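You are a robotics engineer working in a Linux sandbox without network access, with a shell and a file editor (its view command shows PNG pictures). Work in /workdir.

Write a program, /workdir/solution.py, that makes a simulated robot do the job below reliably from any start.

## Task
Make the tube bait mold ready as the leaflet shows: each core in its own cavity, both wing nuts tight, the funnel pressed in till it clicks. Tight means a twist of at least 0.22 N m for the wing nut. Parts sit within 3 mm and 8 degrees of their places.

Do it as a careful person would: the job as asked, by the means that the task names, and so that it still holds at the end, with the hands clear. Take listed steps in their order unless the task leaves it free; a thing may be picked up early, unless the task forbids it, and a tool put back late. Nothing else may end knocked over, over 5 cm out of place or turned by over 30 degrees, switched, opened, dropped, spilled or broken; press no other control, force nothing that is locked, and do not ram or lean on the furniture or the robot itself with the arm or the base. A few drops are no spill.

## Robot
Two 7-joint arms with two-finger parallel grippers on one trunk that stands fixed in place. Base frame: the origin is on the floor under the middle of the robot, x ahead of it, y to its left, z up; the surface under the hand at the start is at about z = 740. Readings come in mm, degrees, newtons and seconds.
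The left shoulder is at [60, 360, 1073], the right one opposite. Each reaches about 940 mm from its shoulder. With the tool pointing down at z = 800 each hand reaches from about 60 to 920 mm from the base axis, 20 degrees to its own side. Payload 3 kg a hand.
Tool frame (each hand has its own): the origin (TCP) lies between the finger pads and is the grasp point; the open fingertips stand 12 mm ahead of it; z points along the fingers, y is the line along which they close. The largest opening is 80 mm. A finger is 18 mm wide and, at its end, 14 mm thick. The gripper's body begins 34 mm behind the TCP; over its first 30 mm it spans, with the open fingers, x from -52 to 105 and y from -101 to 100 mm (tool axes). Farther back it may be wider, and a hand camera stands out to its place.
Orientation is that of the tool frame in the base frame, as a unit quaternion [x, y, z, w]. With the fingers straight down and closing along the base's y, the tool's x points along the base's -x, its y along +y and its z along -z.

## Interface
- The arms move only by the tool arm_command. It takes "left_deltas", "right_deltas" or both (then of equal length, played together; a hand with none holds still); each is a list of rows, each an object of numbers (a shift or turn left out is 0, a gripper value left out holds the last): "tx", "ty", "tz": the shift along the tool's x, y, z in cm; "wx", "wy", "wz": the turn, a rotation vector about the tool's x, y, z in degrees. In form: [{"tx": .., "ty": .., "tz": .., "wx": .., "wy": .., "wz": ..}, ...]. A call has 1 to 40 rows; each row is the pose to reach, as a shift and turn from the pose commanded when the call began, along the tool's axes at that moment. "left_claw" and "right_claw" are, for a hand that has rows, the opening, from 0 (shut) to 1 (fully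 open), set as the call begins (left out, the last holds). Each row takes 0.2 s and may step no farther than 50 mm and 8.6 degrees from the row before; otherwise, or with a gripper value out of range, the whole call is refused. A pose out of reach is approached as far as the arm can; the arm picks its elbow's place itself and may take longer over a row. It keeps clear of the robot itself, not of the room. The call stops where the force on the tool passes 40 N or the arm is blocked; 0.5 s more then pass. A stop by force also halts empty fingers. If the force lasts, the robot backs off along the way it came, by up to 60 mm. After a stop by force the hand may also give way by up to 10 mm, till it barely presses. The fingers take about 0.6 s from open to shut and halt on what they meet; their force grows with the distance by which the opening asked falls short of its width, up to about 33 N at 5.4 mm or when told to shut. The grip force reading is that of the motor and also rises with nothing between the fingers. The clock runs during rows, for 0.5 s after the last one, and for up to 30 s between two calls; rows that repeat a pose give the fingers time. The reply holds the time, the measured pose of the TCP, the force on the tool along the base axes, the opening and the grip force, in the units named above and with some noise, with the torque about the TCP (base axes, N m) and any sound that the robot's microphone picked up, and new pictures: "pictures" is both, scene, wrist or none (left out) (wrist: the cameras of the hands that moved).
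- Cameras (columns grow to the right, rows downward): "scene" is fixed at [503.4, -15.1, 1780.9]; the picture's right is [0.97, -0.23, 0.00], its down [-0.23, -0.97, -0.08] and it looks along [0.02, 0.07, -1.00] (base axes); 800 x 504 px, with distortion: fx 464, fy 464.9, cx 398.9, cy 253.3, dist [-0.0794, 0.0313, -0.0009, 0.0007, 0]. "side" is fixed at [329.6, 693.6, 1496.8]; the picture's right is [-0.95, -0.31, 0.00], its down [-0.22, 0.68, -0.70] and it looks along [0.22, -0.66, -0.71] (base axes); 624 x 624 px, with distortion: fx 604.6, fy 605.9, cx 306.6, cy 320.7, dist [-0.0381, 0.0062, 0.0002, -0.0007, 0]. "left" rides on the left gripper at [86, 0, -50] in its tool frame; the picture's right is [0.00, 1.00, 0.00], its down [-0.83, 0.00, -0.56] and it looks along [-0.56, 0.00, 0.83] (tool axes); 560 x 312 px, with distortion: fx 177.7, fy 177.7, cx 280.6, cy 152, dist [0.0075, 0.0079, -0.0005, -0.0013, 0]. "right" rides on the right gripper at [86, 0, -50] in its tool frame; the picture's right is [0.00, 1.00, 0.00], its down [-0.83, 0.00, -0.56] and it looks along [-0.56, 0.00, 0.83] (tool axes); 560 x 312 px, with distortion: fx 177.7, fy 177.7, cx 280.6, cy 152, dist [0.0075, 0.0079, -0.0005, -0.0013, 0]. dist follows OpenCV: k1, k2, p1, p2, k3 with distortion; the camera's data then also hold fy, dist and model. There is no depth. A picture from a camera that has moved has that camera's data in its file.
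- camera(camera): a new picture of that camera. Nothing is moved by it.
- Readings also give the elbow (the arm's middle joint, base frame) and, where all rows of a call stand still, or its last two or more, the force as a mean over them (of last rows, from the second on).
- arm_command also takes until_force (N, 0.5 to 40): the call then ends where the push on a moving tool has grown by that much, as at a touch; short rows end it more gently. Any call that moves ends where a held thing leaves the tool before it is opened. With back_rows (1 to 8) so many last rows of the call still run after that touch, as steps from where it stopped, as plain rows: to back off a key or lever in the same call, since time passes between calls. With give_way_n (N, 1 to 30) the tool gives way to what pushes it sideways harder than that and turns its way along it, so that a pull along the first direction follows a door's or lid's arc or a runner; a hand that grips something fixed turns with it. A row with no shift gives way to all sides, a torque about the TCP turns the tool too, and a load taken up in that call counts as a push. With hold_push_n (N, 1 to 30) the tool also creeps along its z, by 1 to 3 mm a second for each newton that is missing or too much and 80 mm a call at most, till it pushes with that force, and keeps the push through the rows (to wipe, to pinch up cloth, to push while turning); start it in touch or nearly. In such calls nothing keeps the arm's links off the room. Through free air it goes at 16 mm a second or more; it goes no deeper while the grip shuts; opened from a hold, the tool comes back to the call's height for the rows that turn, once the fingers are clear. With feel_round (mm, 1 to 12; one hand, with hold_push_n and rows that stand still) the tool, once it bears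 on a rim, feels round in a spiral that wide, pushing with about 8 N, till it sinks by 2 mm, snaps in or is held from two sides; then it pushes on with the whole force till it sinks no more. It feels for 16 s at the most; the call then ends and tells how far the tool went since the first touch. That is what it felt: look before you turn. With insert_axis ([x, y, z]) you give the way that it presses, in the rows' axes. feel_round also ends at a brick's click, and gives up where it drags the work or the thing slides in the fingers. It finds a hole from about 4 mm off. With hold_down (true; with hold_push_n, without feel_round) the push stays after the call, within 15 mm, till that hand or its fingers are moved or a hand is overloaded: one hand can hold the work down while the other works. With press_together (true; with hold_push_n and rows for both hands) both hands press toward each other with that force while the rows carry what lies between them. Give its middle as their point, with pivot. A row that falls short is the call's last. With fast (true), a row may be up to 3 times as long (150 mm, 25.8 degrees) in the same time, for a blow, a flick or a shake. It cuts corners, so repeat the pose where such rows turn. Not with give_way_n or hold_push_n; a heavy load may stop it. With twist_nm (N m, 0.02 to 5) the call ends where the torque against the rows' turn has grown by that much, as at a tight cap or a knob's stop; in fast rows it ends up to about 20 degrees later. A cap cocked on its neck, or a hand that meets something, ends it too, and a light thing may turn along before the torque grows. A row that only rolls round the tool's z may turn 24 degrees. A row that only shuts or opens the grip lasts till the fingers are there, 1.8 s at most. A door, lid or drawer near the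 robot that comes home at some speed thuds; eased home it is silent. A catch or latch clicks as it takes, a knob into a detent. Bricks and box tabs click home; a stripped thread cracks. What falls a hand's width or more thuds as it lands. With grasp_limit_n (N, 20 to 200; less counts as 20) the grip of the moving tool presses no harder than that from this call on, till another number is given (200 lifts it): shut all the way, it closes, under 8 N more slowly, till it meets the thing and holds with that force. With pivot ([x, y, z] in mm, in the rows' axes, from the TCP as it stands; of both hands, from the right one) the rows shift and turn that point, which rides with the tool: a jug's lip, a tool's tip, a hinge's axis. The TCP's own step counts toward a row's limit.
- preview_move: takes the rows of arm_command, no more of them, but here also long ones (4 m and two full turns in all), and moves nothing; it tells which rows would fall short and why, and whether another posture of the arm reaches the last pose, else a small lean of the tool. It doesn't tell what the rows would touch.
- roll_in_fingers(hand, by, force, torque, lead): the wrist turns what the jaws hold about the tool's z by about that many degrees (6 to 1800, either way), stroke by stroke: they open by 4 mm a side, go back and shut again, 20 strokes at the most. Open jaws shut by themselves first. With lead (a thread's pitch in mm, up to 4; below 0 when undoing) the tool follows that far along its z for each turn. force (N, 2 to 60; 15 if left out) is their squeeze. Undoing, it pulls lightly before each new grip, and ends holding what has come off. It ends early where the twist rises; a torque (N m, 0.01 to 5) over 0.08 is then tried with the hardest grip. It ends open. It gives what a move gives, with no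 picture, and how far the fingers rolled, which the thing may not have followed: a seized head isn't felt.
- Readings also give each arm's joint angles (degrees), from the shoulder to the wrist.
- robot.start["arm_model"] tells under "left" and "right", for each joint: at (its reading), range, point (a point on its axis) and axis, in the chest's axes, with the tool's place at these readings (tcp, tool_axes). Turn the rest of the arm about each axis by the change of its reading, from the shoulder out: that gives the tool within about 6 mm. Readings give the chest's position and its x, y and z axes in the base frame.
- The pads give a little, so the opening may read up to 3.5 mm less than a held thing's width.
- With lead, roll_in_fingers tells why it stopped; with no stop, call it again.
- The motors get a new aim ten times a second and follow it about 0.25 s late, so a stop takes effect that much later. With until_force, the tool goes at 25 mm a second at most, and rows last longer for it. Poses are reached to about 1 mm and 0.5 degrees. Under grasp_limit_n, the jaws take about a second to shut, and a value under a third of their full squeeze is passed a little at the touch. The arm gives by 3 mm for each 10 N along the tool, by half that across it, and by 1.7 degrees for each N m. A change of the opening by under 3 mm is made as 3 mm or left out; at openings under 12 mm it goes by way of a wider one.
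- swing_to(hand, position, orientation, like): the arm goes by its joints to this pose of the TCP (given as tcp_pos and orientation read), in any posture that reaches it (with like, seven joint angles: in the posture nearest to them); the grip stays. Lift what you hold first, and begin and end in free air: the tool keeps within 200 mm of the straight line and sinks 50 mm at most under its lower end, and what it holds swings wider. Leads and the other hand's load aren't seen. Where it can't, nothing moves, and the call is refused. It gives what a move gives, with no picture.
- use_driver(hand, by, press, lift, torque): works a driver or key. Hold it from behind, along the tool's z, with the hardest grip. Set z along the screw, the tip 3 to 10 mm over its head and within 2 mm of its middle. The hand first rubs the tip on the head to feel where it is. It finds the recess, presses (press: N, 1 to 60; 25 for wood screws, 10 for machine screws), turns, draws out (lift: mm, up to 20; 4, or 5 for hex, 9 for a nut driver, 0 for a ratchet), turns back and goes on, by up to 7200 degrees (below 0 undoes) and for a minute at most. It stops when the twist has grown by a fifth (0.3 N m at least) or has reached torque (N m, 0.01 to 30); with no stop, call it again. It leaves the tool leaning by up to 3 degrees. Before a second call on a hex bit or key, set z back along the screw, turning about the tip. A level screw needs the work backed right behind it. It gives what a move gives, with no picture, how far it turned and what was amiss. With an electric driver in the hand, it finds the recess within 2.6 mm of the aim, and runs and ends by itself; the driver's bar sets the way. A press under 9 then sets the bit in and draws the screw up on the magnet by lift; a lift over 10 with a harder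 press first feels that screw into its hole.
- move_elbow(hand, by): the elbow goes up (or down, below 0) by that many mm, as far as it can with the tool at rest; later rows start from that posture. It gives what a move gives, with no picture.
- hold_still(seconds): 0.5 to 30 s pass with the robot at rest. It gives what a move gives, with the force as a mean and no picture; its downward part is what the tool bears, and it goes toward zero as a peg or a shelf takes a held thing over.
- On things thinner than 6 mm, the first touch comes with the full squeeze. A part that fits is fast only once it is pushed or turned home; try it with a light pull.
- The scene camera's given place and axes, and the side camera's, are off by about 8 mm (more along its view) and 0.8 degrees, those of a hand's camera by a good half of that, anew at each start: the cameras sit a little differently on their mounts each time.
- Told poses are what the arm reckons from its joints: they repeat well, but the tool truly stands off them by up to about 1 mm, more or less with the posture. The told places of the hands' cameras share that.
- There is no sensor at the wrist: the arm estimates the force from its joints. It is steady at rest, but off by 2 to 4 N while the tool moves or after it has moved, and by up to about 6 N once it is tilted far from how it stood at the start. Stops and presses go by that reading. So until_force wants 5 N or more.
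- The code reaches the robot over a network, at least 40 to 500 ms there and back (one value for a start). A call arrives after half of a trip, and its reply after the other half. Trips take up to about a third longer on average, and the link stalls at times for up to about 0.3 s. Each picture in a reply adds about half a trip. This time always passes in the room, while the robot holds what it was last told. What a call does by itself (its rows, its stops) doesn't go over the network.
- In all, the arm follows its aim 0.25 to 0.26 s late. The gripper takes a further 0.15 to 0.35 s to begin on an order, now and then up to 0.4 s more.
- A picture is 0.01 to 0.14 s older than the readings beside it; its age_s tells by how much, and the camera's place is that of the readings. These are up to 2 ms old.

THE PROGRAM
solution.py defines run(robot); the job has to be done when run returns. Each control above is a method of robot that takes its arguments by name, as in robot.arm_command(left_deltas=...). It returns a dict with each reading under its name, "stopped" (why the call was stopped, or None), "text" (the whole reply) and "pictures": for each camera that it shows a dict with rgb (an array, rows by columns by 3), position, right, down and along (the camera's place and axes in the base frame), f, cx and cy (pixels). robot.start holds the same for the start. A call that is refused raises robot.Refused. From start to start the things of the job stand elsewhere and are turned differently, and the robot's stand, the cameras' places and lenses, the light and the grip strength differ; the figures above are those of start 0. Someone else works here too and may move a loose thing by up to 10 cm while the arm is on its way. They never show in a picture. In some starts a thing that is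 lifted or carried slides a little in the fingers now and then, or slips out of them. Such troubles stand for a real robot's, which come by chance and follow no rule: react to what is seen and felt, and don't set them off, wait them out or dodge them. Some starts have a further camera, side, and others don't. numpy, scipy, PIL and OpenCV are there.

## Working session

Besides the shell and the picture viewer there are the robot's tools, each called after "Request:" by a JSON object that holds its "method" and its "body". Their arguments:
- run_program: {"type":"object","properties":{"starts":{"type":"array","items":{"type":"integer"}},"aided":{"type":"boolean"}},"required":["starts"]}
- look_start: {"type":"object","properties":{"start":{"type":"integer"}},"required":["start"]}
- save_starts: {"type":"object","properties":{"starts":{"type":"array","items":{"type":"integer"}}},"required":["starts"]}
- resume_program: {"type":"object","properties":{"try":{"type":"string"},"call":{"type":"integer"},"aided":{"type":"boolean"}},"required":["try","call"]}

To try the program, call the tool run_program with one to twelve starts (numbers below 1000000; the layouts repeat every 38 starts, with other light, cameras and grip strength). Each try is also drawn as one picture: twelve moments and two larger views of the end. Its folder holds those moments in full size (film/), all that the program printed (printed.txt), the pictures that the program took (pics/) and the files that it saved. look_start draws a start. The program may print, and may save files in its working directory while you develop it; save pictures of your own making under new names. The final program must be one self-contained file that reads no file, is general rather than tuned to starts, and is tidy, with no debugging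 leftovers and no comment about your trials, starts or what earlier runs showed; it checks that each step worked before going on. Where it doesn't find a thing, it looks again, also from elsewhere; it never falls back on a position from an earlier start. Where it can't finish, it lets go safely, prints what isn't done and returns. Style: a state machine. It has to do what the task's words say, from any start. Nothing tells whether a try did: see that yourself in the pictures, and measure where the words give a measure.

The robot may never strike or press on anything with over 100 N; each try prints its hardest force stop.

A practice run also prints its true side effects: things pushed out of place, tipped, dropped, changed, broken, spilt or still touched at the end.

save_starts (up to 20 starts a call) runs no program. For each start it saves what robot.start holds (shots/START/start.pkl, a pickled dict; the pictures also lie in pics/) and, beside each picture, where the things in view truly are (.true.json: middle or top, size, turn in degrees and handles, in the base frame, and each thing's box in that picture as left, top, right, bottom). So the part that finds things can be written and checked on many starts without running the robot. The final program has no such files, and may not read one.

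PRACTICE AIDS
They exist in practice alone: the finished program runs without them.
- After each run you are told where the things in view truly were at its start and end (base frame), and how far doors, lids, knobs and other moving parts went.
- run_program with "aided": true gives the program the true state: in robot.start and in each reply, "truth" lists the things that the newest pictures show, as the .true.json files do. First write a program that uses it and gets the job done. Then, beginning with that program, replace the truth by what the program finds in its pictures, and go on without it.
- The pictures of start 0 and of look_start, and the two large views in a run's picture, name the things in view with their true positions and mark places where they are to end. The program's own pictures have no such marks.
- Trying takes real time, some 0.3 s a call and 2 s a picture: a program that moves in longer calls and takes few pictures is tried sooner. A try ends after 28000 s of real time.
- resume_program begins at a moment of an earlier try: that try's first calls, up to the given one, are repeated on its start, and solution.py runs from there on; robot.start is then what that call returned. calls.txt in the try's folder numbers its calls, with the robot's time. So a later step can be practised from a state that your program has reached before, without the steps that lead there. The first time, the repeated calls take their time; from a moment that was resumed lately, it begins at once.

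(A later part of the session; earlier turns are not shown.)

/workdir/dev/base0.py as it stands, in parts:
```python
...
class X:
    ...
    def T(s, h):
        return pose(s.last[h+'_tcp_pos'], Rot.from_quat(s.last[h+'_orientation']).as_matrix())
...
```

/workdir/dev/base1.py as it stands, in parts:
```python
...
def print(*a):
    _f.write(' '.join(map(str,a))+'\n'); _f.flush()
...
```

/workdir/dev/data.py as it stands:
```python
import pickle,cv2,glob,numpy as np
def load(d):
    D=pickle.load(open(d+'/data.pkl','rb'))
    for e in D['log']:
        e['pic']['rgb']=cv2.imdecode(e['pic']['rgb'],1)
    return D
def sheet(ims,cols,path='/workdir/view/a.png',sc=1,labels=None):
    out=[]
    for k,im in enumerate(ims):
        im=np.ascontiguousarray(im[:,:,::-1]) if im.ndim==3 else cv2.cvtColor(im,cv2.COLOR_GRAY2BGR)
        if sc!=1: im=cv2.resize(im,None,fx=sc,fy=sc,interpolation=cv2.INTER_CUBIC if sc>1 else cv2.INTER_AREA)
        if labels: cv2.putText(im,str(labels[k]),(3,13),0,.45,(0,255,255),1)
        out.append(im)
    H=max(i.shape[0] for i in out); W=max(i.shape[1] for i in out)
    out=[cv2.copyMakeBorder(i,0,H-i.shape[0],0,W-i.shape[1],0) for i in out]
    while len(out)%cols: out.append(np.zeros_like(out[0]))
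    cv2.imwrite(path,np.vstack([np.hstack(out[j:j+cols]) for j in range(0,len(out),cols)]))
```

```bash
cd /workdir; python3 - <<'E'
import pickle,numpy as np,sys
sys.path.insert(0,'dev')
from data import *
from scipy.spatial.transform import Rotation as Rot
np.set_printoptions(suppress=True,precision=2,linewidth=200)
s=pickle.load(open('shots/0/start.pkl','rb'))
print([k for k in s])
for h in('left','right'):
    m=s['arm_model'][h]
    print(h,{k:v for k,v in m.items() if k!='joints'})
    for j in m.get('joints',[]): print('  ',j)
D=load('runs/016_start9')
for e in D['log'][::4]:
    h=e['cam']
    if h=='scene': continue
    p=e['pic'];s=e['read']; R=Rot.from_quat(s[h+'_orientation']).as_matrix()
    print(h,R.T@(p['position']-s[h+'_tcp_pos']),100*R.T@p['along'],100*R.T@p['right'],p['age_s'],s[h+'_joint angles'])
s=pickle.load(open('shots/0/start.pkl','rb'))
sheet([s['pictures']['side']['rgb']],1,sc=1.6)
E
```

```text
['stopped', 'text', 'clock', 'left_tcp_pos', 'left_orientation', 'left_wrist_force', 'left_wrist_torque', 'left_grip_width', 'left_grasp_force', 'left_joint angles', 'left_elbow', 'right_tcp_pos', 'right_orientation', 'right_wrist_force', 'right_wrist_torque', 'right_grip_width', 'right_grasp_force', 'right_joint angles', 'right_elbow', 'chest position', 'chest axes', 'pictures', 'arm_model']
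left {'at': [11.16, -13.63, 7.07, 131.96, 1.89, 61.57, 17.1], 'range': [[-164.0, 164.0], [-99.0, 99.0], [-164.0, 164.0], [6.0, 174.0], [-164.0, 164.0], [-33.0, 179.0], [-209.0, 119.0]], 'point': [[60.0, 360.0, 0.0], [60.0, 360.0, 0.0], [-13.1, 374.4, 307.1], [63.0, 349.0, 326.4], [422.5, 235.4, 216.2], [422.5, 235.4, 216.2], [506.6, 209.4, 109.2]], 'axis': [[0.0, 0.0, -1.0], [0.1935, 0.9811, 0.0], [0.2312, -0.0456, -0.9718], [0.3095, 0.9505, 0.029], [-0.8405, 0.2591, 0.4759], [0.2946, 0.9556, 0.0], [-0.0002, 0.0, 1.0]], 'slides': [False, False, False, False, False, False, False], 'tcp': [506.6, 209.4, 9.2], 'tool_axes': [[-1.0, 0.0006, -0.0002], [0.0006, 1.0, 0.0], [0.0002, 0.0, -1.0]]}
right {'at': [15.9, -3.41, 5.93, 120.23, 0.41, 63.24, 21.54], 'range': [[-164.0, 164.0], [-99.0, 99.0], [-164.0, 164.0], [6.0, 174.0], [-164.0, 164.0], [-33.0, 179.0], [-209.0, 119.0]], 'point': [[60.0, -360.0, 0.0], [60.0, -360.0, 0.0], [41.9, -365.2, 315.4], [118.3, -334.5, 320.3], [471.3, -193.9, 220.6], [471.3, -193.9, 220.6], [552.9, -161.5, 113.5]], 'axis': [[0.0, 0.0, 1.0], [-0.2739, 0.9618, 0.0], [-0.0573, -0.0163, 0.9982], [-0.3716, 0.9284, -0.0062], [0.8295, 0.329, -0.4514], [-0.3686, 0.9296, 0.0003], [-0.0013, -0.0002, -1.0]], 'slides': [False, False, False, False, False, False, False], 'tcp': [552.8, -161.5, 13.5], 'tool_axes': [[-1.0, -0.0016, 0.0013], [-0.0016, 1.0, -0.0002], [-0.0013, -0.0002, -1.0]]}
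left [ 85.49  -0.3  -51.15] [-56.13  -0.12  82.76] [ -0.16 100.     0.03] 0.024 [-2.3, 28.7, 0.8, 91.4, -1.0, 79.7, -1.4]
left [ 85.75  -0.52 -51.41] [-56.32  -0.28  82.63] [ -0.29 100.     0.14] 0.029 [15.1, 7.0, 11.8, 124.2, 8.1, 67.2, 22.6]
left [ 85.5   -0.54 -51.23] [-56.24  -0.18  82.69] [ -0.13 100.     0.12] 0.043 [-7.4, -26.5, -10.9, 153.1, -6.2, 53.1, -13.6]
left [ 86.45  -0.78 -51.13] [-56.04   0.    82.83] [ -0.18 100.    -0.14] 0.039 [33.4, 60.8, -3.6, 58.1, 3.6, 61.0, 105.0]
left [ 85.73  -0.63 -51.24] [-56.04  -0.09  82.82] [ -0.08 100.01   0.04] 0.043 [3.0, 55.2, 0.8, 68.3, -0.9, 56.6, 32.4]
left [ 85.96  -0.5  -51.03] [-56.17  -0.32  82.73] [ -0.28 100.     0.18] 0.043 [12.3, 21.1, 6.2, 130.1, -4.1, 29.1, 42.6]
right [ 86.34  -0.11 -49.67] [-56.1   -0.22  82.78] [ -0.37 100.     0.01] 0.045 [11.2, 51.6, 18.9, 78.0, -18.4, 53.2, -40.6]
right [ 86.19  -0.24 -49.79] [-56.02  -0.21  82.84] [ -0.25 100.01   0.09] 0.055 [3.9, 55.7, 9.2, 68.1, -9.0, 57.0, -21.1]
right [ 85.94  -0.25 -49.78] [-56.14  -0.13  82.76] [ -0.09 100.     0.08] 0.048 [8.2, 24.1, 14.7, 125.9, -11.8, 31.3, -10.2]
right [ 86.03  -0.33 -49.8 ] [-56.14  -0.2   82.76] [ -0.22 100.     0.09] 0.055 [2.0, 39.4, 10.3, 98.2, -9.5, 43.2, -18.9]
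```

View /workdir/view/a.png

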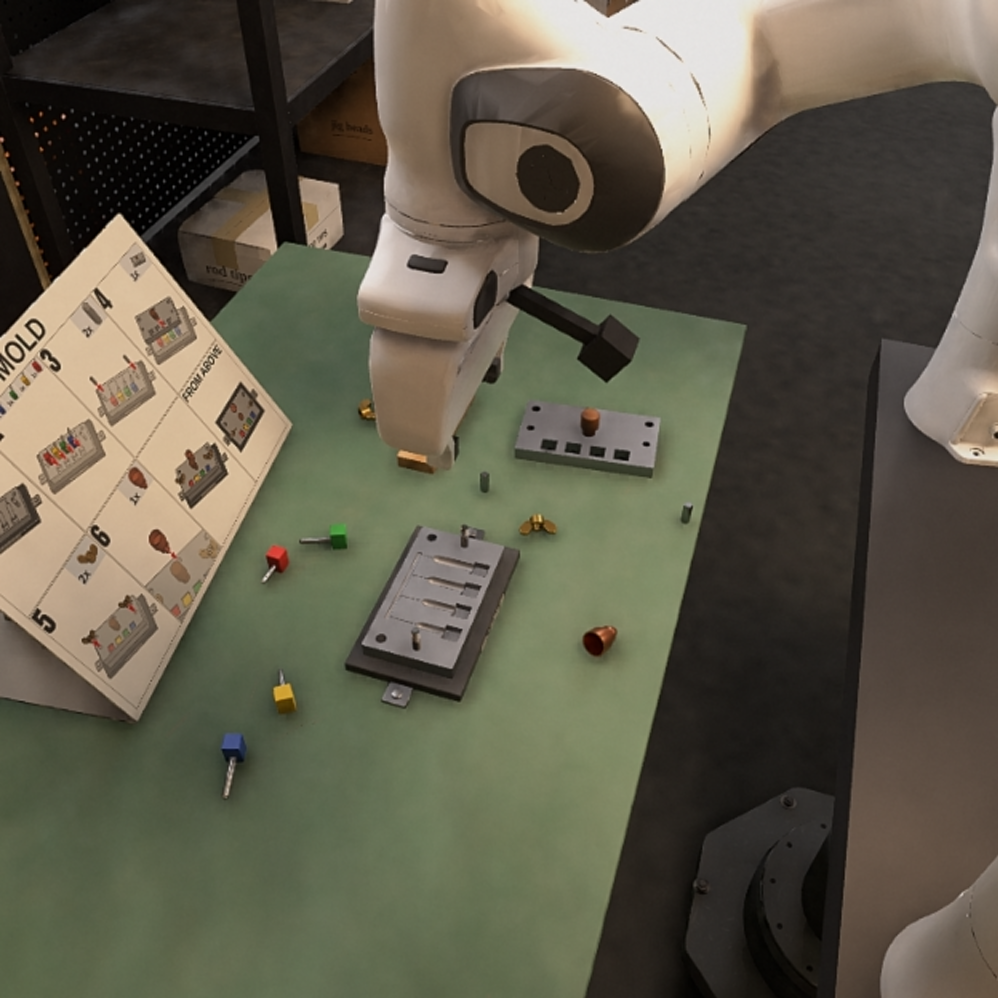

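```bash
mkdir -p /workdir/src; cd /workdir; cat > src/10_geometry.py <<'E'
"""Makes the tube bait mold ready: cores, dowel pins, upper half, wing nuts, funnel.

Lengths are in mm and angles in degrees. A pose is a 4 x 4 matrix in the base frame.
"""
import itertools
import math
from dataclasses import dataclass
from functools import cached_property

import cv2
import numpy as np
from scipy import ndimage
from scipy.spatial import ConvexHull
from scipy.spatial.transform import Rotation

TABLE = 740.0
X, Y, Z = np.eye(3)


# ---------------------------------------------------------------- geometry

def unit(v):
    return v / np.maximum(np.linalg.norm(v, axis=-1, keepdims=True), 1e-9)


def wrap(angle):
    return (angle + 180) % 360 - 180


def turn(vector):
    """Rotation matrices of rotation vectors."""
    vector = np.array(vector, float)
    matrices = Rotation.from_rotvec(vector.reshape(-1, 3), degrees=True).as_matrix()
    return matrices.reshape(vector.shape + (3,))


def turn_vector(matrix):
    """Rotation vectors of rotation matrices."""
    vectors = Rotation.from_matrix(np.array(matrix).reshape(-1, 3, 3)).as_rotvec(degrees=True)
    return vectors.reshape(matrix.shape[:-1])


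def pose(position=(0, 0, 0), axes=np.eye(3)):
    position, axes = np.asarray(position, float), np.asarray(axes, float)
    result = np.zeros(np.broadcast_shapes(position.shape[:-1], axes.shape[:-2]) + (4, 4))
    result[..., :3, :3], result[..., :3, 3], result[..., 3, 3] = axes, position, 1
    return result


def flat_pose(x, y, z, yaw):
    return pose((x, y, z), turn(yaw * Z))


def raised(where, height):
    return pose(np.multiply.outer(height, Z)) @ where


def inverse(where):
    return np.linalg.inv(where)


def carry(where, points):
    """Points given in a frame, as seen from outside it."""
    return points @ np.swapaxes(where[..., :3, :3], -1, -2) + where[..., None, :3, 3]


def spot(where, point):
    return where[..., :3, :3] @ np.asarray(point, float) + where[..., :3, 3]


def angle_between(a, b):
    return np.degrees(np.arccos(np.clip(np.sum(unit(a) * unit(b), -1), -1, 1)))


def grid(*axes):
    return np.stack(np.meshgrid(*axes, indexing='ij'), -1).reshape(-1, len(axes)).astype(float)


# ---------------------------------------------------------------- shapes

def box(xs, ys, zs):
    return grid(xs, ys, zs)


def circle(x, y, z, radius, sides=24):
    angles = np.arange(sides) * 2 * np.pi / sides
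    return np.column_stack([x + radius * np.cos(angles), y + radius * np.sin(angles), np.full(sides, z)])


def square(x, y, z, side):
    return np.array([(x, y, z)]) + side / 2 * np.array([(-1, -1, 0), (1, -1, 0), (1, 1, 0), (-1, 1, 0)])


def lathe(profile, x=0, y=0):
    """The corners of a turned body from its (radius, height) pairs."""
    return np.vstack([circle(x, y, z, radius) for radius, z in profile])


class Shape:
    """A thing as convex solids, each (corners, paint), with the rims of holes in level faces."""

    def __init__(self, solids, rims=(), step=1.5):
        self.solids = [(corners[ConvexHull(corners).vertices], paint) for corners, paint in solids]
        self.corners = np.vstack([corners for corners, _ in self.solids])
        self.planes = []
        edges = []
        for index, (corners, _) in enumerate(self.solids):
            hull = ConvexHull(corners)
            self.planes.append(np.unique(hull.equations.round(4), axis=0))
            normals = hull.equations[:, :3]
            for face, k in itertools.product(range(len(normals)), range(3)):
                other = hull.neighbors[face, k]
                if other > face and normals[face] @ normals[other] < 0.9999:
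                    start, end = corners[np.delete(hull.simplices[face], k)]
                    edges.append((start, end, normals[face], normals[other], index))
        for rim in rims:
            edges += [(start, end, Z, Z, -1) for start, end in zip(rim, np.roll(rim, 1, 0))]
        samples = []
        for start, end, left, right, index in edges:
            count = max(1, round(np.linalg.norm(end - start) / step))
            samples += [(start + (end - start) * (k + 0.5) / count, (end - start) / count, left, right, index)
                        for k in range(count)]
        self.points, self.spans, self.lefts, self.rights, self.owners = map(np.array, zip(*samples))
        self.sharp = (np.sum(self.lefts * self.rights, 1) < 0.7) | (self.owners < 0)
        self.paints = np.array([paint for _, paint in self.solids] + [''])[self.owners]

    def outline(self, eye):
        """The edge points that an eye in this shape's frame sees, and which of them bound a solid."""
        rays = eye - self.points
        left, right = np.sum(self.lefts * rays, 1) > 0, np.sum(self.rights * rays, 1) > 0
        seen = np.flatnonzero((left != right) | (left & self.sharp))
        for index, planes in enumerate(self.planes):
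            start = self.points[seen] @ planes[:, :3].T + planes[:, 3] + 0.2
            rate = rays[seen] @ planes[:, :3].T
            crossing = -start / np.where(np.abs(rate) < 1e-9, 1e-9, rate)
            enters = np.where(rate < -1e-9, crossing, 0).max(1).clip(0)
            leaves = np.where(rate < -1e-9, 1, crossing).min(1)
            seen = seen[(enters >= leaves) | (self.owners[seen] == index)]
        return seen, (left != right)[seen]
E
cat > src/20_parts.py <<'E'


# ---------------------------------------------------------------- the things of the job

PLATE = 28.0
LID_TOP = PLATE + 16
POCKETS = [(u, -30.7) for u in (-42, -14, 14, 42)]
DOWELS = [(-68, 30), (68, 30)]
STUDS = [(-68, -6), (68, -6)]
SPRUE = (0, 34)

MOLD = Shape([(box((-80, 80), (-45, 45), (12, PLATE)), 'steel'), (box((-94, 94), (-56, 56), (0, 12)), '')]
             + [(lathe([(4, PLATE), (4, 56)], *stud), '') for stud in STUDS],
             [circle(*hole, PLATE, 5.25) for hole in DOWELS] + [square(*at, PLATE, 16.8) for at in POCKETS], 2.5)
E
cat > src/30_views.py <<'E'


# ---------------------------------------------------------------- pictures

def finger_solids(opening):
    inner = opening / 2
    tip = box((-9, 9), (inner, inner + 14), (12,))
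    root = box((-11, 11), (inner, inner + 28), (-40,))
    return [np.vstack([tip, root]) * (1, side, 1) for side in (1, -1)]


def sample(image, pixels):
    """Bilinear look-up at a two-dimensional array of pixels."""
    pixels = pixels.astype(np.float32)
    return cv2.remap(image, pixels[..., 0], pixels[..., 1], cv2.INTER_LINEAR)


class Camera:
    """What has been learnt about one hand's camera."""

    def __init__(self):
        self.mount_error = np.zeros(6)
        self.table_colour = None


class View:
    """A picture from a hand's camera."""

    def __init__(self, picture, camera, tool, opening):
        self.picture, self.camera, self.tool, self.opening = picture, camera, tool, opening
        self.told = pose(picture['position'], np.column_stack([picture[k] for k in ('right', 'down', 'along')]))
        self.rgb = picture['rgb'].astype(np.float32)
        self.focus = np.array([picture['f'], picture.get('fy', picture['f'])])
        self.middle = np.array([picture['cx'], picture['cy']])
        self.distortion = picture.get('dist', np.zeros(5))

    @property
    def frame(self):
        return self.told @ pose(self.camera.mount_error[:3], turn(self.camera.mount_error[3:]))

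    def project(self, points):
        frame = self.frame
        local = (points - frame[:3, 3]) @ frame[:3, :3]
        x, y = (np.clip(local[..., k] / np.maximum(local[..., 2], 1), -3, 3) for k in (0, 1))
        k1, k2, p1, p2, k3 = self.distortion
        r2 = x * x + y * y
        gain = 1 + r2 * (k1 + r2 * (k2 + r2 * k3))
        bent = [x * gain + 2 * p1 * x * y + p2 * (r2 + 2 * x * x), y * gain + p1 * (r2 + 2 * y * y) + 2 * p2 * x * y]
        return np.stack(bent, -1) * self.focus + self.middle

    def slopes(self, points):
        """Pixels of points, and how they move for each mm along the base axes."""
        pixels = self.project(points[:, None] + np.vstack([np.zeros(3), np.eye(3) * 0.1]))
        return pixels[:, 0], (pixels[:, 1:] - pixels[:, :1]) / 0.1

    def cover(self, solids):
        """The pixels that convex solids cover."""
        mask = np.zeros(self.rgb.shape[:2], np.uint8)
        for corners in solids:
            cv2.fillConvexPoly(mask, cv2.convexHull(np.round(self.project(corners) * 8).astype(np.int32)), 1, shift=3)
        return mask

    @cached_property
    def free(self):
        """1 where the hand itself is not in the way."""
        hidden = self.cover([carry(self.tool, corners) for corners in finger_solids(self.opening)])
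        hidden[int(0.88 * len(hidden)):] = 1
        hidden[0] = hidden[:, 0] = hidden[:, -1] = 1
        return 1 - cv2.dilate(hidden, np.ones((5, 5), np.uint8)).astype(np.float32)

    @cached_property
    def gradients(self):
        """Colour gradients along columns and rows, relative to the brightness there."""
        smooth = cv2.GaussianBlur(self.rgb, (0, 0), 0.6)
        level = cv2.GaussianBlur(smooth.mean(2), (0, 0), 4)[..., None] + 25
        return [cv2.Scharr(smooth, -1, *order) / 32 / level for order in ((1, 0), (0, 1))]


@dataclass
class Trace:
    """The outline that a shape would show in a view."""
    points: np.ndarray
    pixels: np.ndarray
    slopes: np.ndarray
    normals: np.ndarray
    lengths: np.ndarray
    bounding: np.ndarray
    paints: np.ndarray


def trace(shape, where, view):
    seen, bounding = shape.outline(spot(inverse(where), view.frame[:3, 3]))
    points = carry(where, shape.points[seen])
    pixels, slopes = view.slopes(points)
    spans = np.einsum('ni,nij->nj', shape.spans[seen] @ where[:3, :3].T, slopes)
    outward = np.einsum('ni,nij->nj', (shape.lefts[seen] + shape.rights[seen]) @ where[:3, :3].T, slopes)
    normals = unit(spans[:, ::-1] * (1, -1))
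    normals *= np.where(np.sum(normals * outward, 1) < 0, -1, 1)[:, None]
    fields = points, pixels, slopes, normals, np.linalg.norm(spans, axis=1), bounding, shape.paints[seen]
    keep = sample(view.free, pixels[None])[0] > 0.99 if len(seen) else []
    return Trace(*(field[keep] for field in fields))


def edge_offsets(line, view, reach):
    """How far along its normal each outline point has to go to meet an edge, and that edge's weight."""
    steps = np.arange(-reach - 0.5, reach + 0.75, 0.5)
    pixels = line.pixels[:, None] + steps[:, None] * line.normals[:, None]
    along_x, along_y = (sample(gradient, pixels) for gradient in view.gradients)
    nx, ny = line.normals.T[:, :, None, None]
    across = np.linalg.norm(along_x * nx + along_y * ny, axis=2)
    along = np.linalg.norm(along_y * nx - along_x * ny, axis=2)
    before, middle, after = across[:, :-2], across[:, 1:-1], across[:, 2:]
    strength = np.clip(across - along, 0, None)[:, 1:-1] * (middle >= np.maximum(before, after))
    strength = strength / (strength + 0.08) * (sample(view.free, pixels)[:, 1:-1] > 0.99)
    best = np.argmax(strength * np.exp(-0.7 * (steps[1:-1] / reach) ** 2), 1)
    before, middle, after, strength = (a[np.arange(len(best)), best] for a in (before, middle, after, strength))
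    fraction = np.clip(0.5 * (before - after) / np.minimum(before - 2 * middle + after, -1e-6), -0.5, 0.5)
    return steps[best + 1] + 0.5 * fraction, strength


MOUNT_PLAY = np.array([4, 4, 4, 0.5, 0.5, 0.5])


def refine(shape, where, views, play, basis=None, reaches=(4, 3, 2, 2), cameras=()):
    """Moves a shape till its outline lies on the pictures' edges.

    play is how far it may be off along and about the axes of basis. The mounts of the
    given cameras are fitted along with it.
    """
    basis = pose(where[:3, 3]) if basis is None else basis
    local = inverse(basis) @ where
    stiffness = np.concatenate([play] + [MOUNT_PLAY] * len(cameras)) ** -2.0
    state = np.concatenate([np.zeros(6)] + [camera.mount_error for camera in cameras])
    for reach in reaches:
        rows, offsets, weights = [np.zeros((0, len(state)))], [[]], [[]]
        for view in views:
            line = trace(shape, where, view)
            if len(line.points) < 4:
                continue
            offset, strength = edge_offsets(line, view, reach)
            pull = np.einsum('nij,nj->ni', line.slopes, line.normals)
            row = np.zeros((len(pull), len(state)))
            row[:, :6] = leverage(pull, line.points, basis[:3, 3] + basis[:3, :3] @ state[:3], basis[:3, :3])
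            if view.camera in cameras:
                first = 6 + 6 * cameras.index(view.camera)
                row[:, first:first + 6] = -leverage(pull, line.points, view.frame[:3, 3], view.told[:3, :3])
            rows.append(row)
            offsets.append(offset)
            weights.append(strength * line.lengths / 2)
        rows, offsets, weights = np.vstack(rows), np.concatenate(offsets), np.concatenate(weights)
        change = np.zeros(len(state))
        for tolerance in (reach, reach / 2, reach / 3.5):
            trust = weights / (1 + ((offsets - rows @ change) / tolerance) ** 2) ** 2
            change = np.linalg.solve(rows.T @ (trust[:, None] * rows) + np.diag(stiffness),
                                     rows.T @ (trust * offsets) - stiffness * state)
        state += change
        where = basis @ pose(state[:3], turn(state[3:6])) @ local
        for index, camera in enumerate(cameras):
            camera.mount_error = state[6 + 6 * index:12 + 6 * index].copy()
    return where


def leverage(pull, points, pivot, axes):
    """Pixels that outline points move for each mm along, and each degree about, the axes."""
    return np.hstack([pull @ axes, np.radians(np.cross(points - pivot, pull) @ axes)])
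E
cat > dev/lib.py <<'E'
import glob,sys,time,pickle
sys.path.insert(0,'/workdir/dev')
from data import load,sheet
for _f in sorted(glob.glob('/workdir/src/[0-9]*.py')): exec(compile(open(_f).read(),_f,'exec'))
np.set_printoptions(suppress=True,precision=2,linewidth=200)
def mkviews(log,cams=None):
    cams=cams or {'left':Camera(),'right':Camera()}; out=[]
    for e in log:
        h=e['cam']
        if h not in cams: continue
        s=e['read']; v=View(e['pic'],cams[h],pose(s[h+'_tcp_pos'],Rotation.from_quat(s[h+'_orientation']).as_matrix()),s[h+'_grip_width']); v.tag=e['tag']; v.hand=h; v.truth=e.get('truth'); out.append(v)
    return cams,out
def draw(v,items,sc=3,pad=14,crop=True,mask=False):
    im=cv2.resize(v.picture['rgb'],None,fx=sc,fy=sc,interpolation=cv2.INTER_CUBIC); P=[]
    if mask:
        m=cv2.resize(v.free,None,fx=sc,fy=sc,interpolation=cv2.INTER_NEAREST)>.5; im[~m]=im[~m]//2+np.array([0,0,90],np.uint8)
    for s,T in items:
        l=trace(s,T,v); P.append(l.pixels)
        for p,b in zip(l.pixels,l.bounding):
            q=np.round((p+.5)*sc-.5).astype(int); im[q[1],q[0]]=(0,255,255) if b else (255,0,255)
            if sc>=4: im[q[1]:q[1]+2,q[0]:q[0]+2]=im[q[1],q[0]]
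    P=np.vstack(P)
    if crop and len(P):
        a=np.maximum(P.min(0)-pad,0).astype(int)*sc; b=(P.max(0)+pad).astype(int)*sc; im=im[a[1]:b[1],a[0]:b[0]]
    return im
E
cat > dev/t1.py <<'E'
exec(open('/workdir/dev/lib.py').read())
for st in (1,3,9,20):
    D=load(f'runs/016_start{st}'); cams,V=mkviews(D['log'])
    r=[t for t in D['seen'] if t['name']=='pin rack'][0]['centre']
    M=flat_pose(r[0]-95,r[1]+260,TABLE,-90); M0=M.copy()
    t=time.time()
    M=refine(MOLD,M,[v for v in V if v.tag=='survey'],[10,10,.01,.01,.01,2],reaches=(6,6,5,4,3,3),cameras=list(cams.values()))
    cal=[v for v in V if v.tag in('cal','survey')]
    M=refine(MOLD,M,cal,[10,10,.01,.01,.01,2],reaches=(8,6,5,4,3,3,2,2,2),cameras=list(cams.values()))
    print(st,M[:3,3]-M0[:3,3],turn_vector(M[:3,:3])[2].round(2),cams['left'].mount_error,cams['right'].mount_error,round(time.time()-t,1))
    print('   ',*[refine(MOLD,M,[v],[10,10,.01,.01,.01,2],reaches=(2,2,2))[:2,3]-M[:2,3] for v in V if v.tag=='cal'])
    if st==3: sheet([draw(v,[(MOLD,M)],3,mask=True) for v in V if v.tag=='cal'][4:],2)
E
python3 dev/t1.py
```

```text
1 [-0.18 -0.36  0.  ] -89.91 [ 3.22 -1.18  4.41 -0.34 -0.19  0.12] [ 0.79  0.89 -4.27 -0.2  -0.2   0.28] 0.8
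    [-1.08  0.42] [-0.2  -0.04] [ 0.02 -0.69] [-0.13 -0.36] [-0.08 -0.21] [0.08 0.13] [0.04 0.22] [0.08 0.27]
3 [-3.97  1.66 -0.  ] -89.99 [ 4.64 11.45 -1.76  2.25 -0.    0.09] [-4.26 -1.85 -6.84  0.56  0.5  -0.29] 0.8
    [ 0.3  -0.77] [ 0.35 -0.4 ] [ 0.33 -0.45] [-0.62  0.99] [0.04 0.26] [ 0.02 -0.15] [ 0.11 -0.02] [-0.07  0.62]
9 [-5.18 -5.17 -0.  ] -89.81 [-1.71 -0.04 -2.49  0.24  0.64 -0.08] [-5.9   1.62 -9.91  0.4   0.58  0.14] 0.7
    [-1.11 -0.75] [-0.13 -0.26] [0.   0.82] [ 0.39 -0.2 ] [0.65 0.5 ] [ 0.44 -0.45] [-0.36 -0.95] [-0.14  0.66]
20 [-0.11  0.25 -0.  ] -90.1 [ 3.26  2.42 -1.15 -0.25 -0.45 -0.34] [-1.26  1.7   2.92  0.13 -0.31 -0.05] 0.7
    [-1.15 -1.1 ] [-0.13 -0.79] [ 0.48 -0.58] [-0.01 -0.89] [0.16 0.03] [0.01 0.2 ] [-0.03  0.08] [-0.06  0.07]
```

View /workdir/view/a.png

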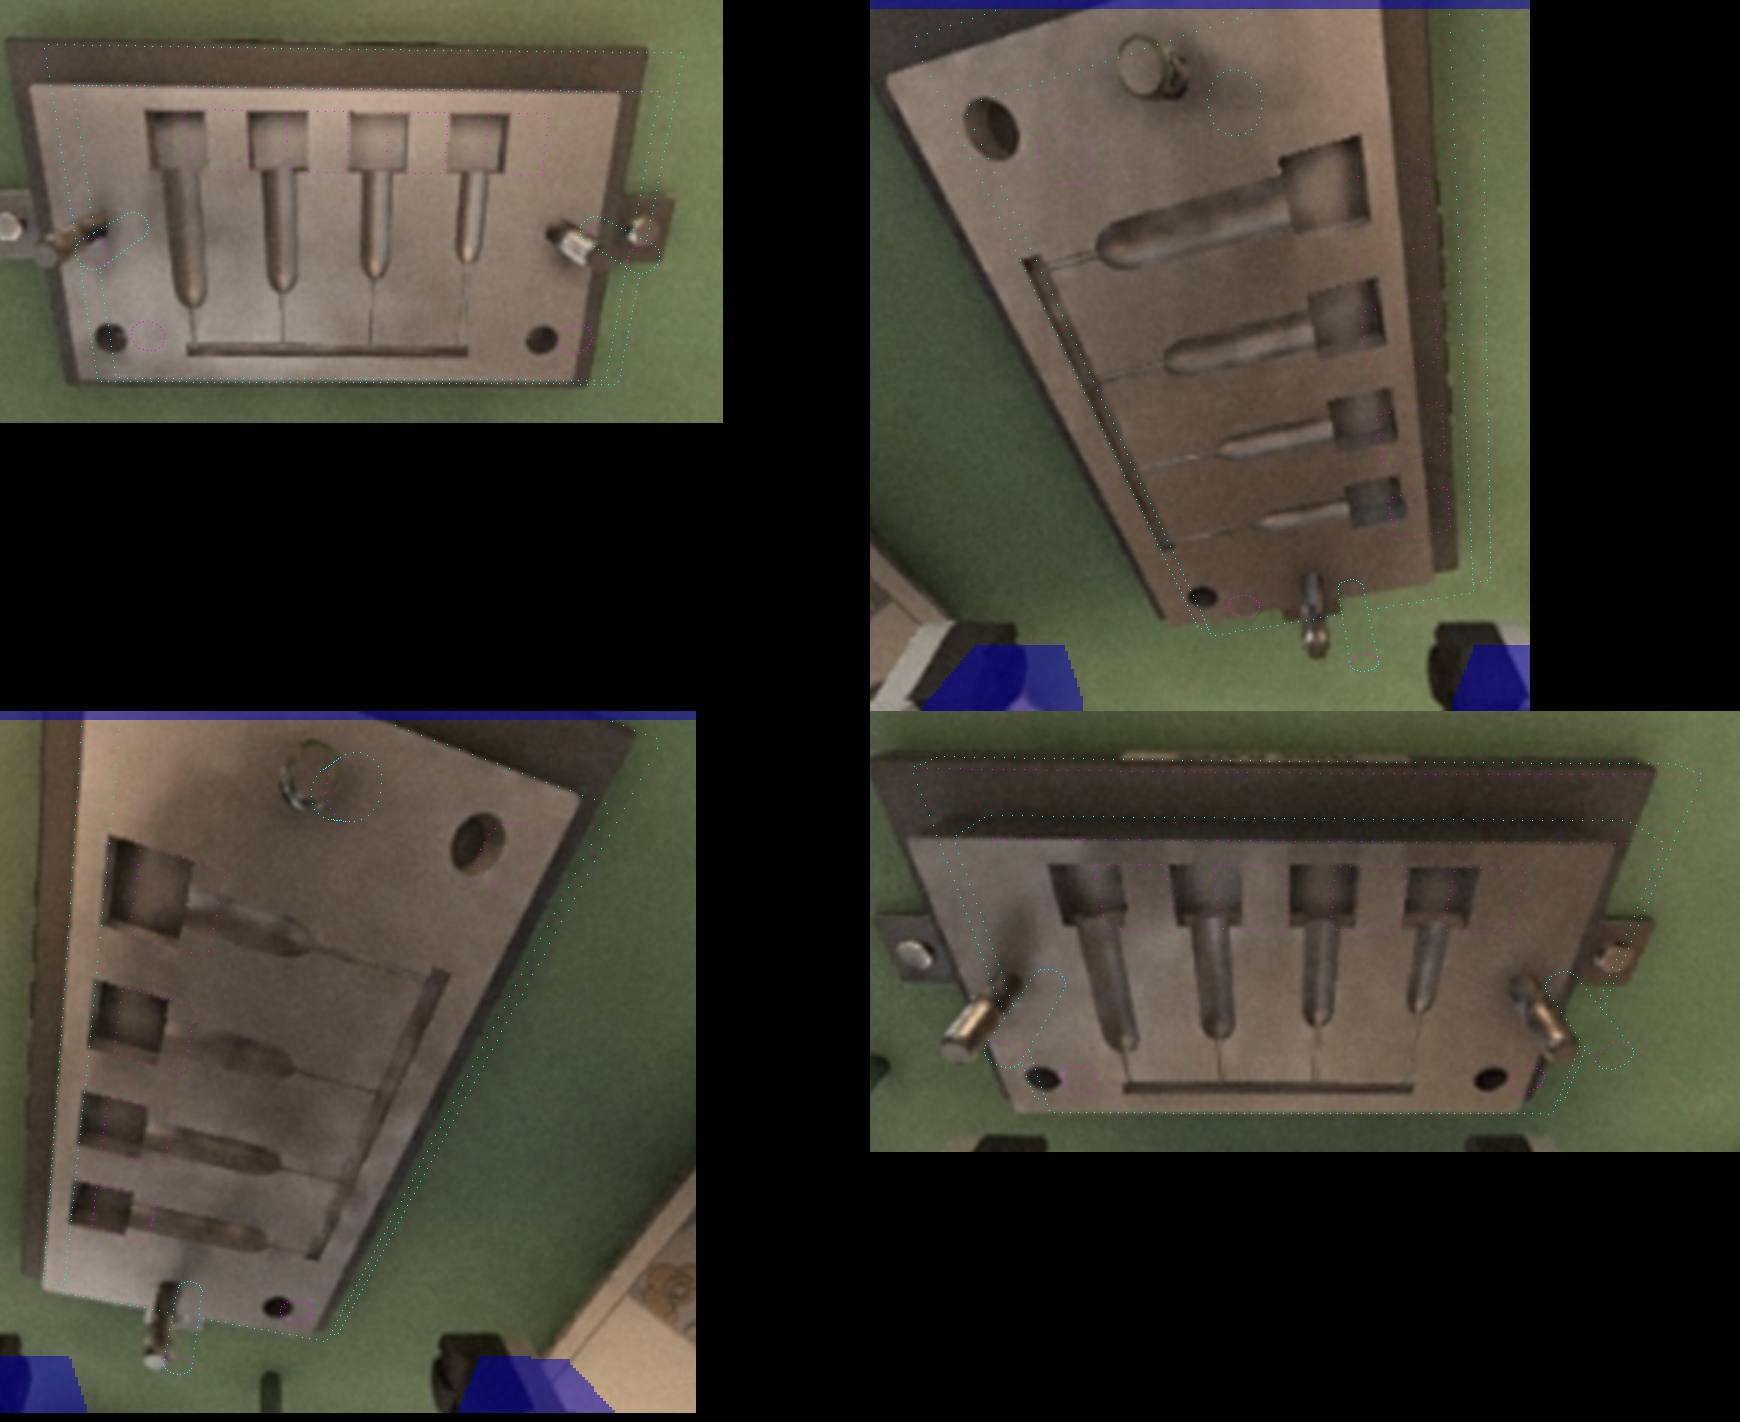

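```bash
cd /workdir; cat > dev/t2.py <<'E'
exec(open('/workdir/dev/lib.py').read())
ims=[]
for st in (1,20):
    D=load(f'runs/016_start{st}'); cams,V=mkviews(D['log'])
    r=[t for t in D['seen'] if t['name']=='pin rack'][0]['centre']
    M=flat_pose(r[0]-95,r[1]+260,TABLE,-90); M0=M.copy()
    M=refine(MOLD,M,[v for v in V if v.tag=='survey'],[10,10,.01,.01,.01,2],reaches=(6,6,5,4,3,3),cameras=list(cams.values()))
    M=refine(MOLD,M,[v for v in V if v.tag in('cal','survey')],[10,10,.01,.01,.01,2],reaches=(8,6,5,4,3,3,2,2,2),cameras=list(cams.values()))
    v=[v for v in V if v.tag=='look mold core' and v.hand=='left'][0]
    sc=6; im=cv2.resize(np.clip(255*(v.rgb/255)**.6,0,255).astype(np.uint8),None,fx=sc,fy=sc,interpolation=cv2.INTER_CUBIC)
    for s in(1,-1):
        C=box((-9,9),(40*s,54*s),(-9,12)); q=np.round((v.project(carry(v.tool,C))+.5)*sc-.5).astype(int)
        for i,j in itertools.combinations(range(8),2):
            if (C[i]!=C[j]).sum()==1: cv2.line(im,tuple(q[i]),tuple(q[j]),(0,255,255),1)
    ims.append(im[195*sc:290*sc,140*sc:420*sc])
sheet(ims,1)
E
python3 dev/t2.py
```

```text
(no output)
```

View /workdir/view/a.png

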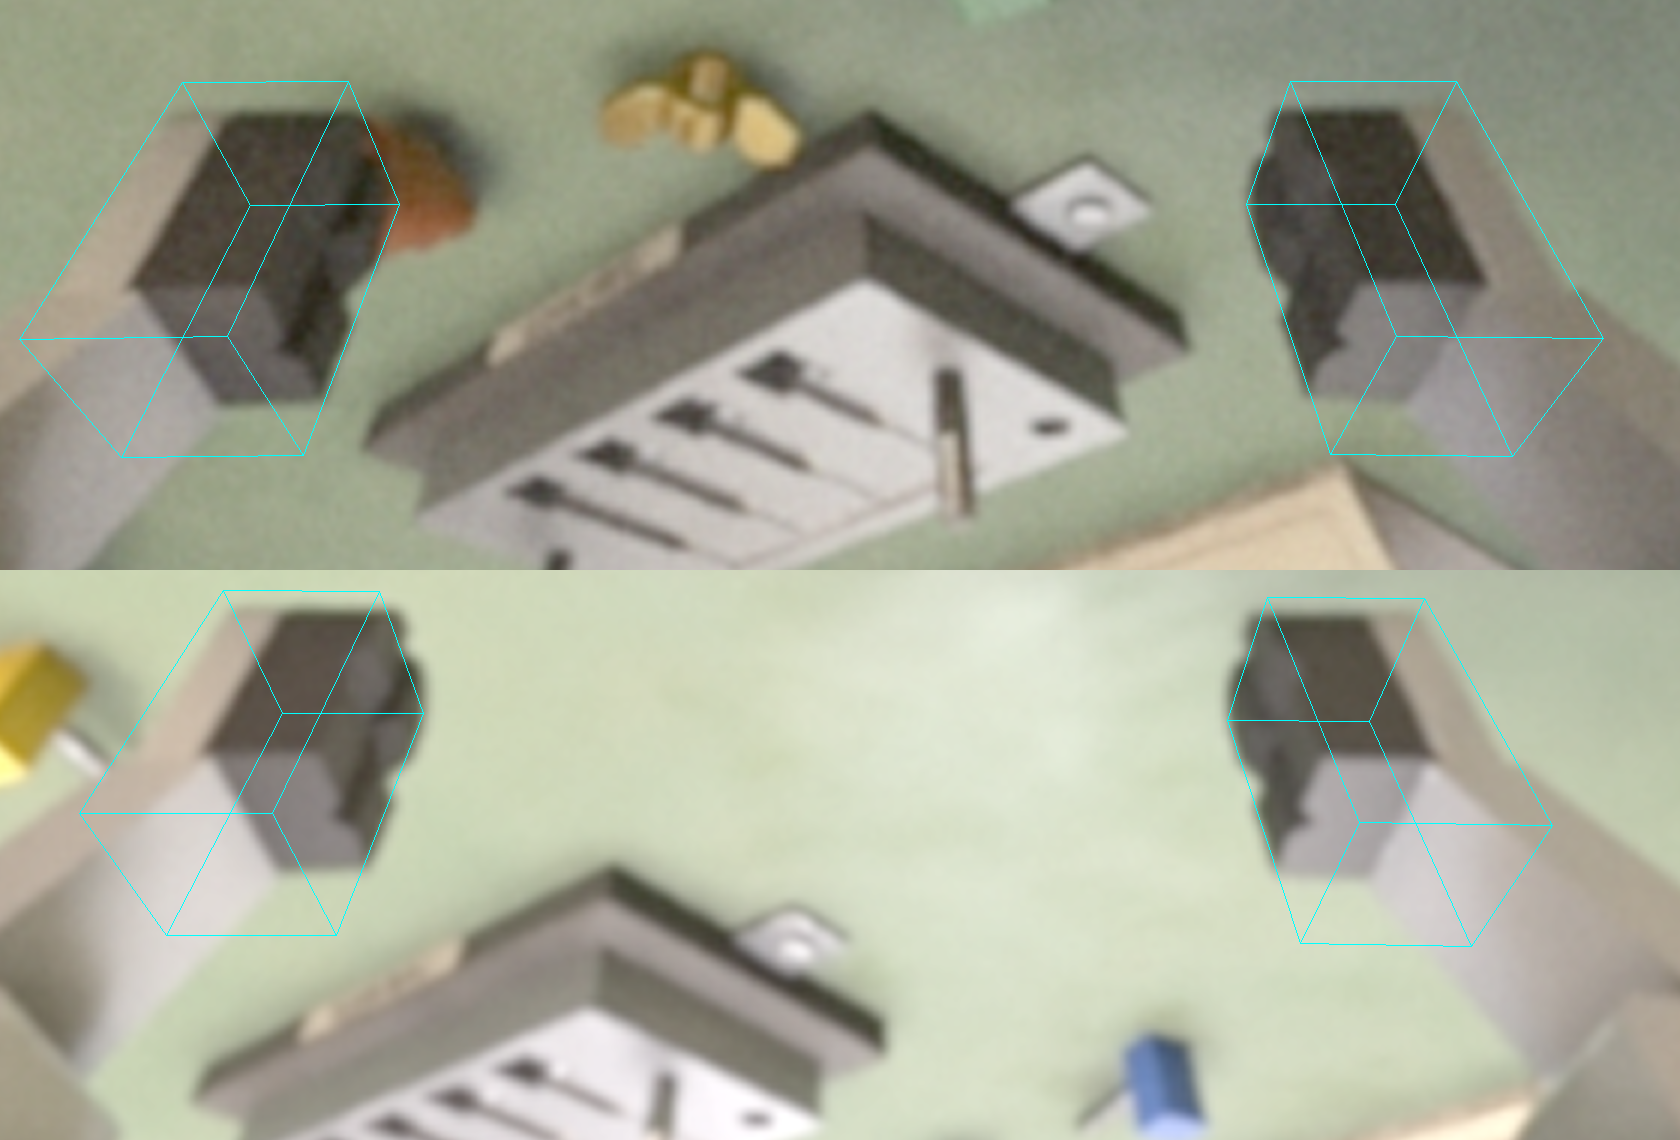

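```bash
cd /workdir; python3 - <<'E'
s=open('src/30_views.py').read()
s=s.replace('''for order in ((1, 0), (0, 1))]
''','''for order in ((1, 0), (0, 1))]

    @cached_property
    def edges(self):
        """The edges' doubled direction at each pixel, as a vector that is 1 long for a clear edge."""
        gx, gy = self.gradients
        field = cv2.GaussianBlur(np.dstack([(gx * gx - gy * gy).sum(2), (2 * gx * gy).sum(2)]), (0, 0), 0.5)
        return field / (np.linalg.norm(field, axis=2, keepdims=True) + 0.05 ** 2) * self.free[..., None]
''')
s=s.replace('''def edge_offsets(''','''def support(line, view, shifts):
    """For each shift of an outline: how many pixels of it lie along edges."""
    if not len(line.points):
        return np.zeros(len(shifts))
    nx, ny = line.normals.T
    doubled = np.column_stack([nx * nx - ny * ny, 2 * nx * ny]) * line.lengths[:, None]
    return np.einsum('nsk,nk->s', sample(view.edges, line.pixels[:, None] + shifts @ line.slopes), doubled)


def edge_offsets(''')
open('src/30_views.py','w').write(s)
E
cat > dev/t1.py <<'E'
exec(open('/workdir/dev/lib.py').read())
cal={}
for st in (1,3,9,20):
    D=load(f'runs/016_start{st}'); cams,V=mkviews(D['log'])
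    r=[t for t in D['seen'] if t['name']=='pin rack'][0]['centre']
    M=flat_pose(r[0]-95,r[1]+260,TABLE,-90); M0=M.copy()
    t=time.time(); g=np.arange(-12,12.1,1.5); S=grid(g,g,g)
    for h,c in cams.items():
        sc=sum(support(trace(MOLD,M,v),v,-S@v.frame[:3,:3].T) for v in V if v.hand==h and v.tag=='cal')
        c.mount_error[:3]=S[sc.argmax()]
    vs=[v for v in V if v.tag in('cal','survey')]
    M=refine(MOLD,M,vs,[10,10,.01,.01,.01,2],reaches=(4,4,3,3,2,2,2),cameras=list(cams.values()))
    print(st,M[:3,3]-M0[:3,3],turn_vector(M[:3,:3])[2].round(2),cams['left'].mount_error,cams['right'].mount_error,round(time.time()-t,1))
    print('   ',*[refine(MOLD,M,[v],[10,10,.01,.01,.01,2],reaches=(2,2,2))[:2,3]-M[:2,3] for v in V if v.tag=='cal'])
    cal[st]=M,{h:c.mount_error for h,c in cams.items()}
    if st==3: sheet([draw(v,[(MOLD,M)],4,pad=6) for v in V if v.tag=='cal'][4::3],1)
pickle.dump(cal,open('dev/cal.pkl','wb'))
E
python3 dev/t1.py
```

```text
1 [-0.18 -0.35  0.  ] -89.92 [ 3.25 -1.14  4.41 -0.33 -0.19  0.12] [ 0.79  0.9  -4.26 -0.19 -0.2   0.28] 1.3
    [-1.08  0.43] [-0.21 -0.05] [ 0.02 -0.69] [-0.13 -0.36] [-0.07 -0.21] [0.08 0.13] [0.04 0.21] [0.08 0.27]
3 [0.07 0.48 0.  ] -89.95 [-2.32  4.14  7.92 -0.28  0.24  0.25] [ 4.22  1.14 -4.56  0.43  0.87 -0.25] 1.3
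    [-0.27 -0.07] [0.3 0.1] [0.19 0.2 ] [0.1  0.07] [-0.08 -0.08] [-0.23  0.17] [-0.11 -0.28] [-0.06  0.05]
9 [ 0.02 -0.46 -0.  ] -89.89 [ 3.37 -0.96  2.24 -0.25  0.33 -0.62] [-1.97  5.49 -7.54  0.23  0.73  0.17] 1.2
    [ 0.02 -0.17] [-0.11 -0.15] [-0.01 -0.34] [0.01 0.02] [0.17 0.15] [0.25 0.78] [-0.07  0.3 ] [-0.16  0.24]
20 [-0.11  0.27 -0.  ] -90.08 [ 3.53  2.68 -0.63 -0.27 -0.51 -0.3 ] [-1.27  1.7   2.91  0.13 -0.3  -0.06] 1.3
    [-0.91 -1.1 ] [-0.08 -0.28] [ 0.53 -1.11] [ 0.36 -0.54] [0.15 0.01] [0.01 0.17] [-0.03  0.06] [-0.07  0.05]
```

View /workdir/view/a.png

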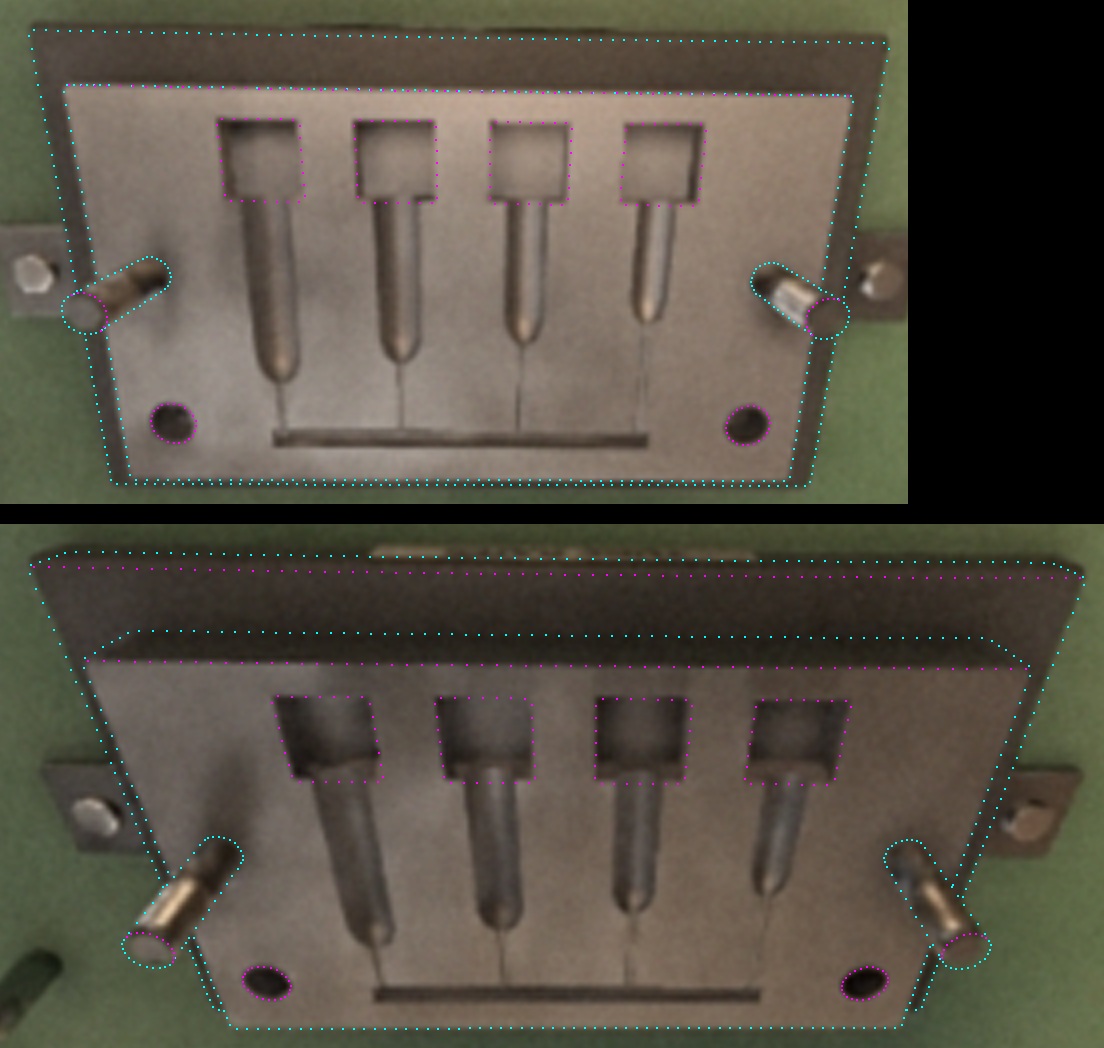

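```bash
cd /workdir; cat > dev/t2.py <<'E'
exec(open('/workdir/dev/lib.py').read())
cal=pickle.load(open('dev/cal.pkl','rb'))
NOM=pose((86,0,-50),np.column_stack([Y,(-0.8277,0,-0.5612),(-0.5612,0,0.8277)]))
for st in (1,3,9,20):
  D=load(f'runs/016_start{st}')
  for mode in 'ab':
    cams,V=mkviews(D['log']); M,e=cal[st]
    for h in cams: cams[h].mount_error=e[h].copy()
    if mode=='b':
        for v in V: v.told=v.tool@NOM
    vs=[v for v in V if v.tag in('cal','survey')]
    M=refine(MOLD,M,vs,[10,10,.01,.01,.01,2],reaches=(4,4,3,3,2,2,2),cameras=list(cams.values()))
    R=np.array([refine(MOLD,M,[v],[10,10,10,.01,.01,2],reaches=(2,2,2))[:3,3]-M[:3,3] for v in V if v.tag=='cal'])
    print(st,mode,M[:2,3],'rms L',np.sqrt((R[:4]**2).mean(0)),'R',np.sqrt((R[4:]**2).mean(0)))
    if st in(1,20) :
        for v,r in list(zip([v for v in V if v.tag=='cal'],R))[:4]:
            print('      ',r, v.tool[:3,3], v.told[:3,3]-(v.tool@NOM)[:3,3],v.picture['age_s'])
E
python3 dev/t2.py
```

```text
1 a [719.82 -70.36] rms L [0.54 0.44 0.16] R [0.1  0.21 0.25]
       [-1.05  0.43  0.01] [674.6 -26.3 845.4] [-0.59 -0.4   0.93] 0.11
       [-0.19 -0.05  0.25] [726.4 -46.3 834.8] [ 0.03 -0.83  1.23] 0.106
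       [-0.03 -0.67  0.16] [704.5 -79.3 834.8] [-0.26 -0.57  0.87] 0.13
       [-0.07 -0.35 -0.12] [713.5 -66.4 829.9] [-0.7  -0.8   0.94] 0.126
1 b [719.84 -69.96] rms L [0.34 0.34 0.13] R [0.2  0.19 0.2 ]
       [-0.66  0.67  0.02] [674.6 -26.3 845.4] [0. 0. 0.] 0.11
       [-0.05 -0.09 -0.02] [726.4 -46.3 834.8] [0. 0. 0.] 0.106
       [-0.08 -0.08  0.26] [704.5 -79.3 834.8] [0. 0. 0.] 0.13
       [ 0.16 -0.08  0.06] [713.5 -66.4 829.9] [0. 0. 0.] 0.126
3 a [620.07 -69.52] rms L [0.23 0.12 0.14] R [0.14 0.17 0.16]
3 b [620.09 -69.58] rms L [0.12 0.19 0.28] R [0.1  0.19 0.1 ]
9 a [720.02 -70.46] rms L [0.18 0.19 0.33] R [0.17 0.44 0.14]
9 b [719.63 -69.8 ] rms L [0.25 0.32 0.21] R [0.22 0.29 0.11]
20 a [719.9  -69.73] rms L [0.56 0.84 0.62] R [0.06 0.1  0.13]
       [-0.67 -1.18 -0.63] [674.6 -26.  844.5] [-0.09 -0.72  1.13] 0.022
       [-0.1  -0.32 -0.8 ] [726.4 -45.4 834.5] [ 0.21 -1.07  1.16] 0.029
       [ 0.84 -1.08 -0.72] [704.8 -79.4 834.9] [ 0.01 -0.43  1.17] 0.023
       [ 0.33 -0.41 -0.03] [712.8 -65.5 829.3] [-0.   -0.83  0.76] 0.034
20 b [719.97 -69.55] rms L [0.5  0.75 0.49] R [0.09 0.18 0.14]
       [-0.73 -0.77 -0.22] [674.6 -26.  844.5] [0. 0. 0.] 0.022
       [-0.09 -0.31 -0.6 ] [726.4 -45.4 834.5] [0. 0. 0.] 0.029
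       [ 0.63 -0.52 -0.2 ] [704.8 -79.4 834.9] [0. 0. 0.] 0.023
       [ 0.26 -1.15 -0.71] [712.8 -65.5 829.3] [0. 0. 0.] 0.034
```

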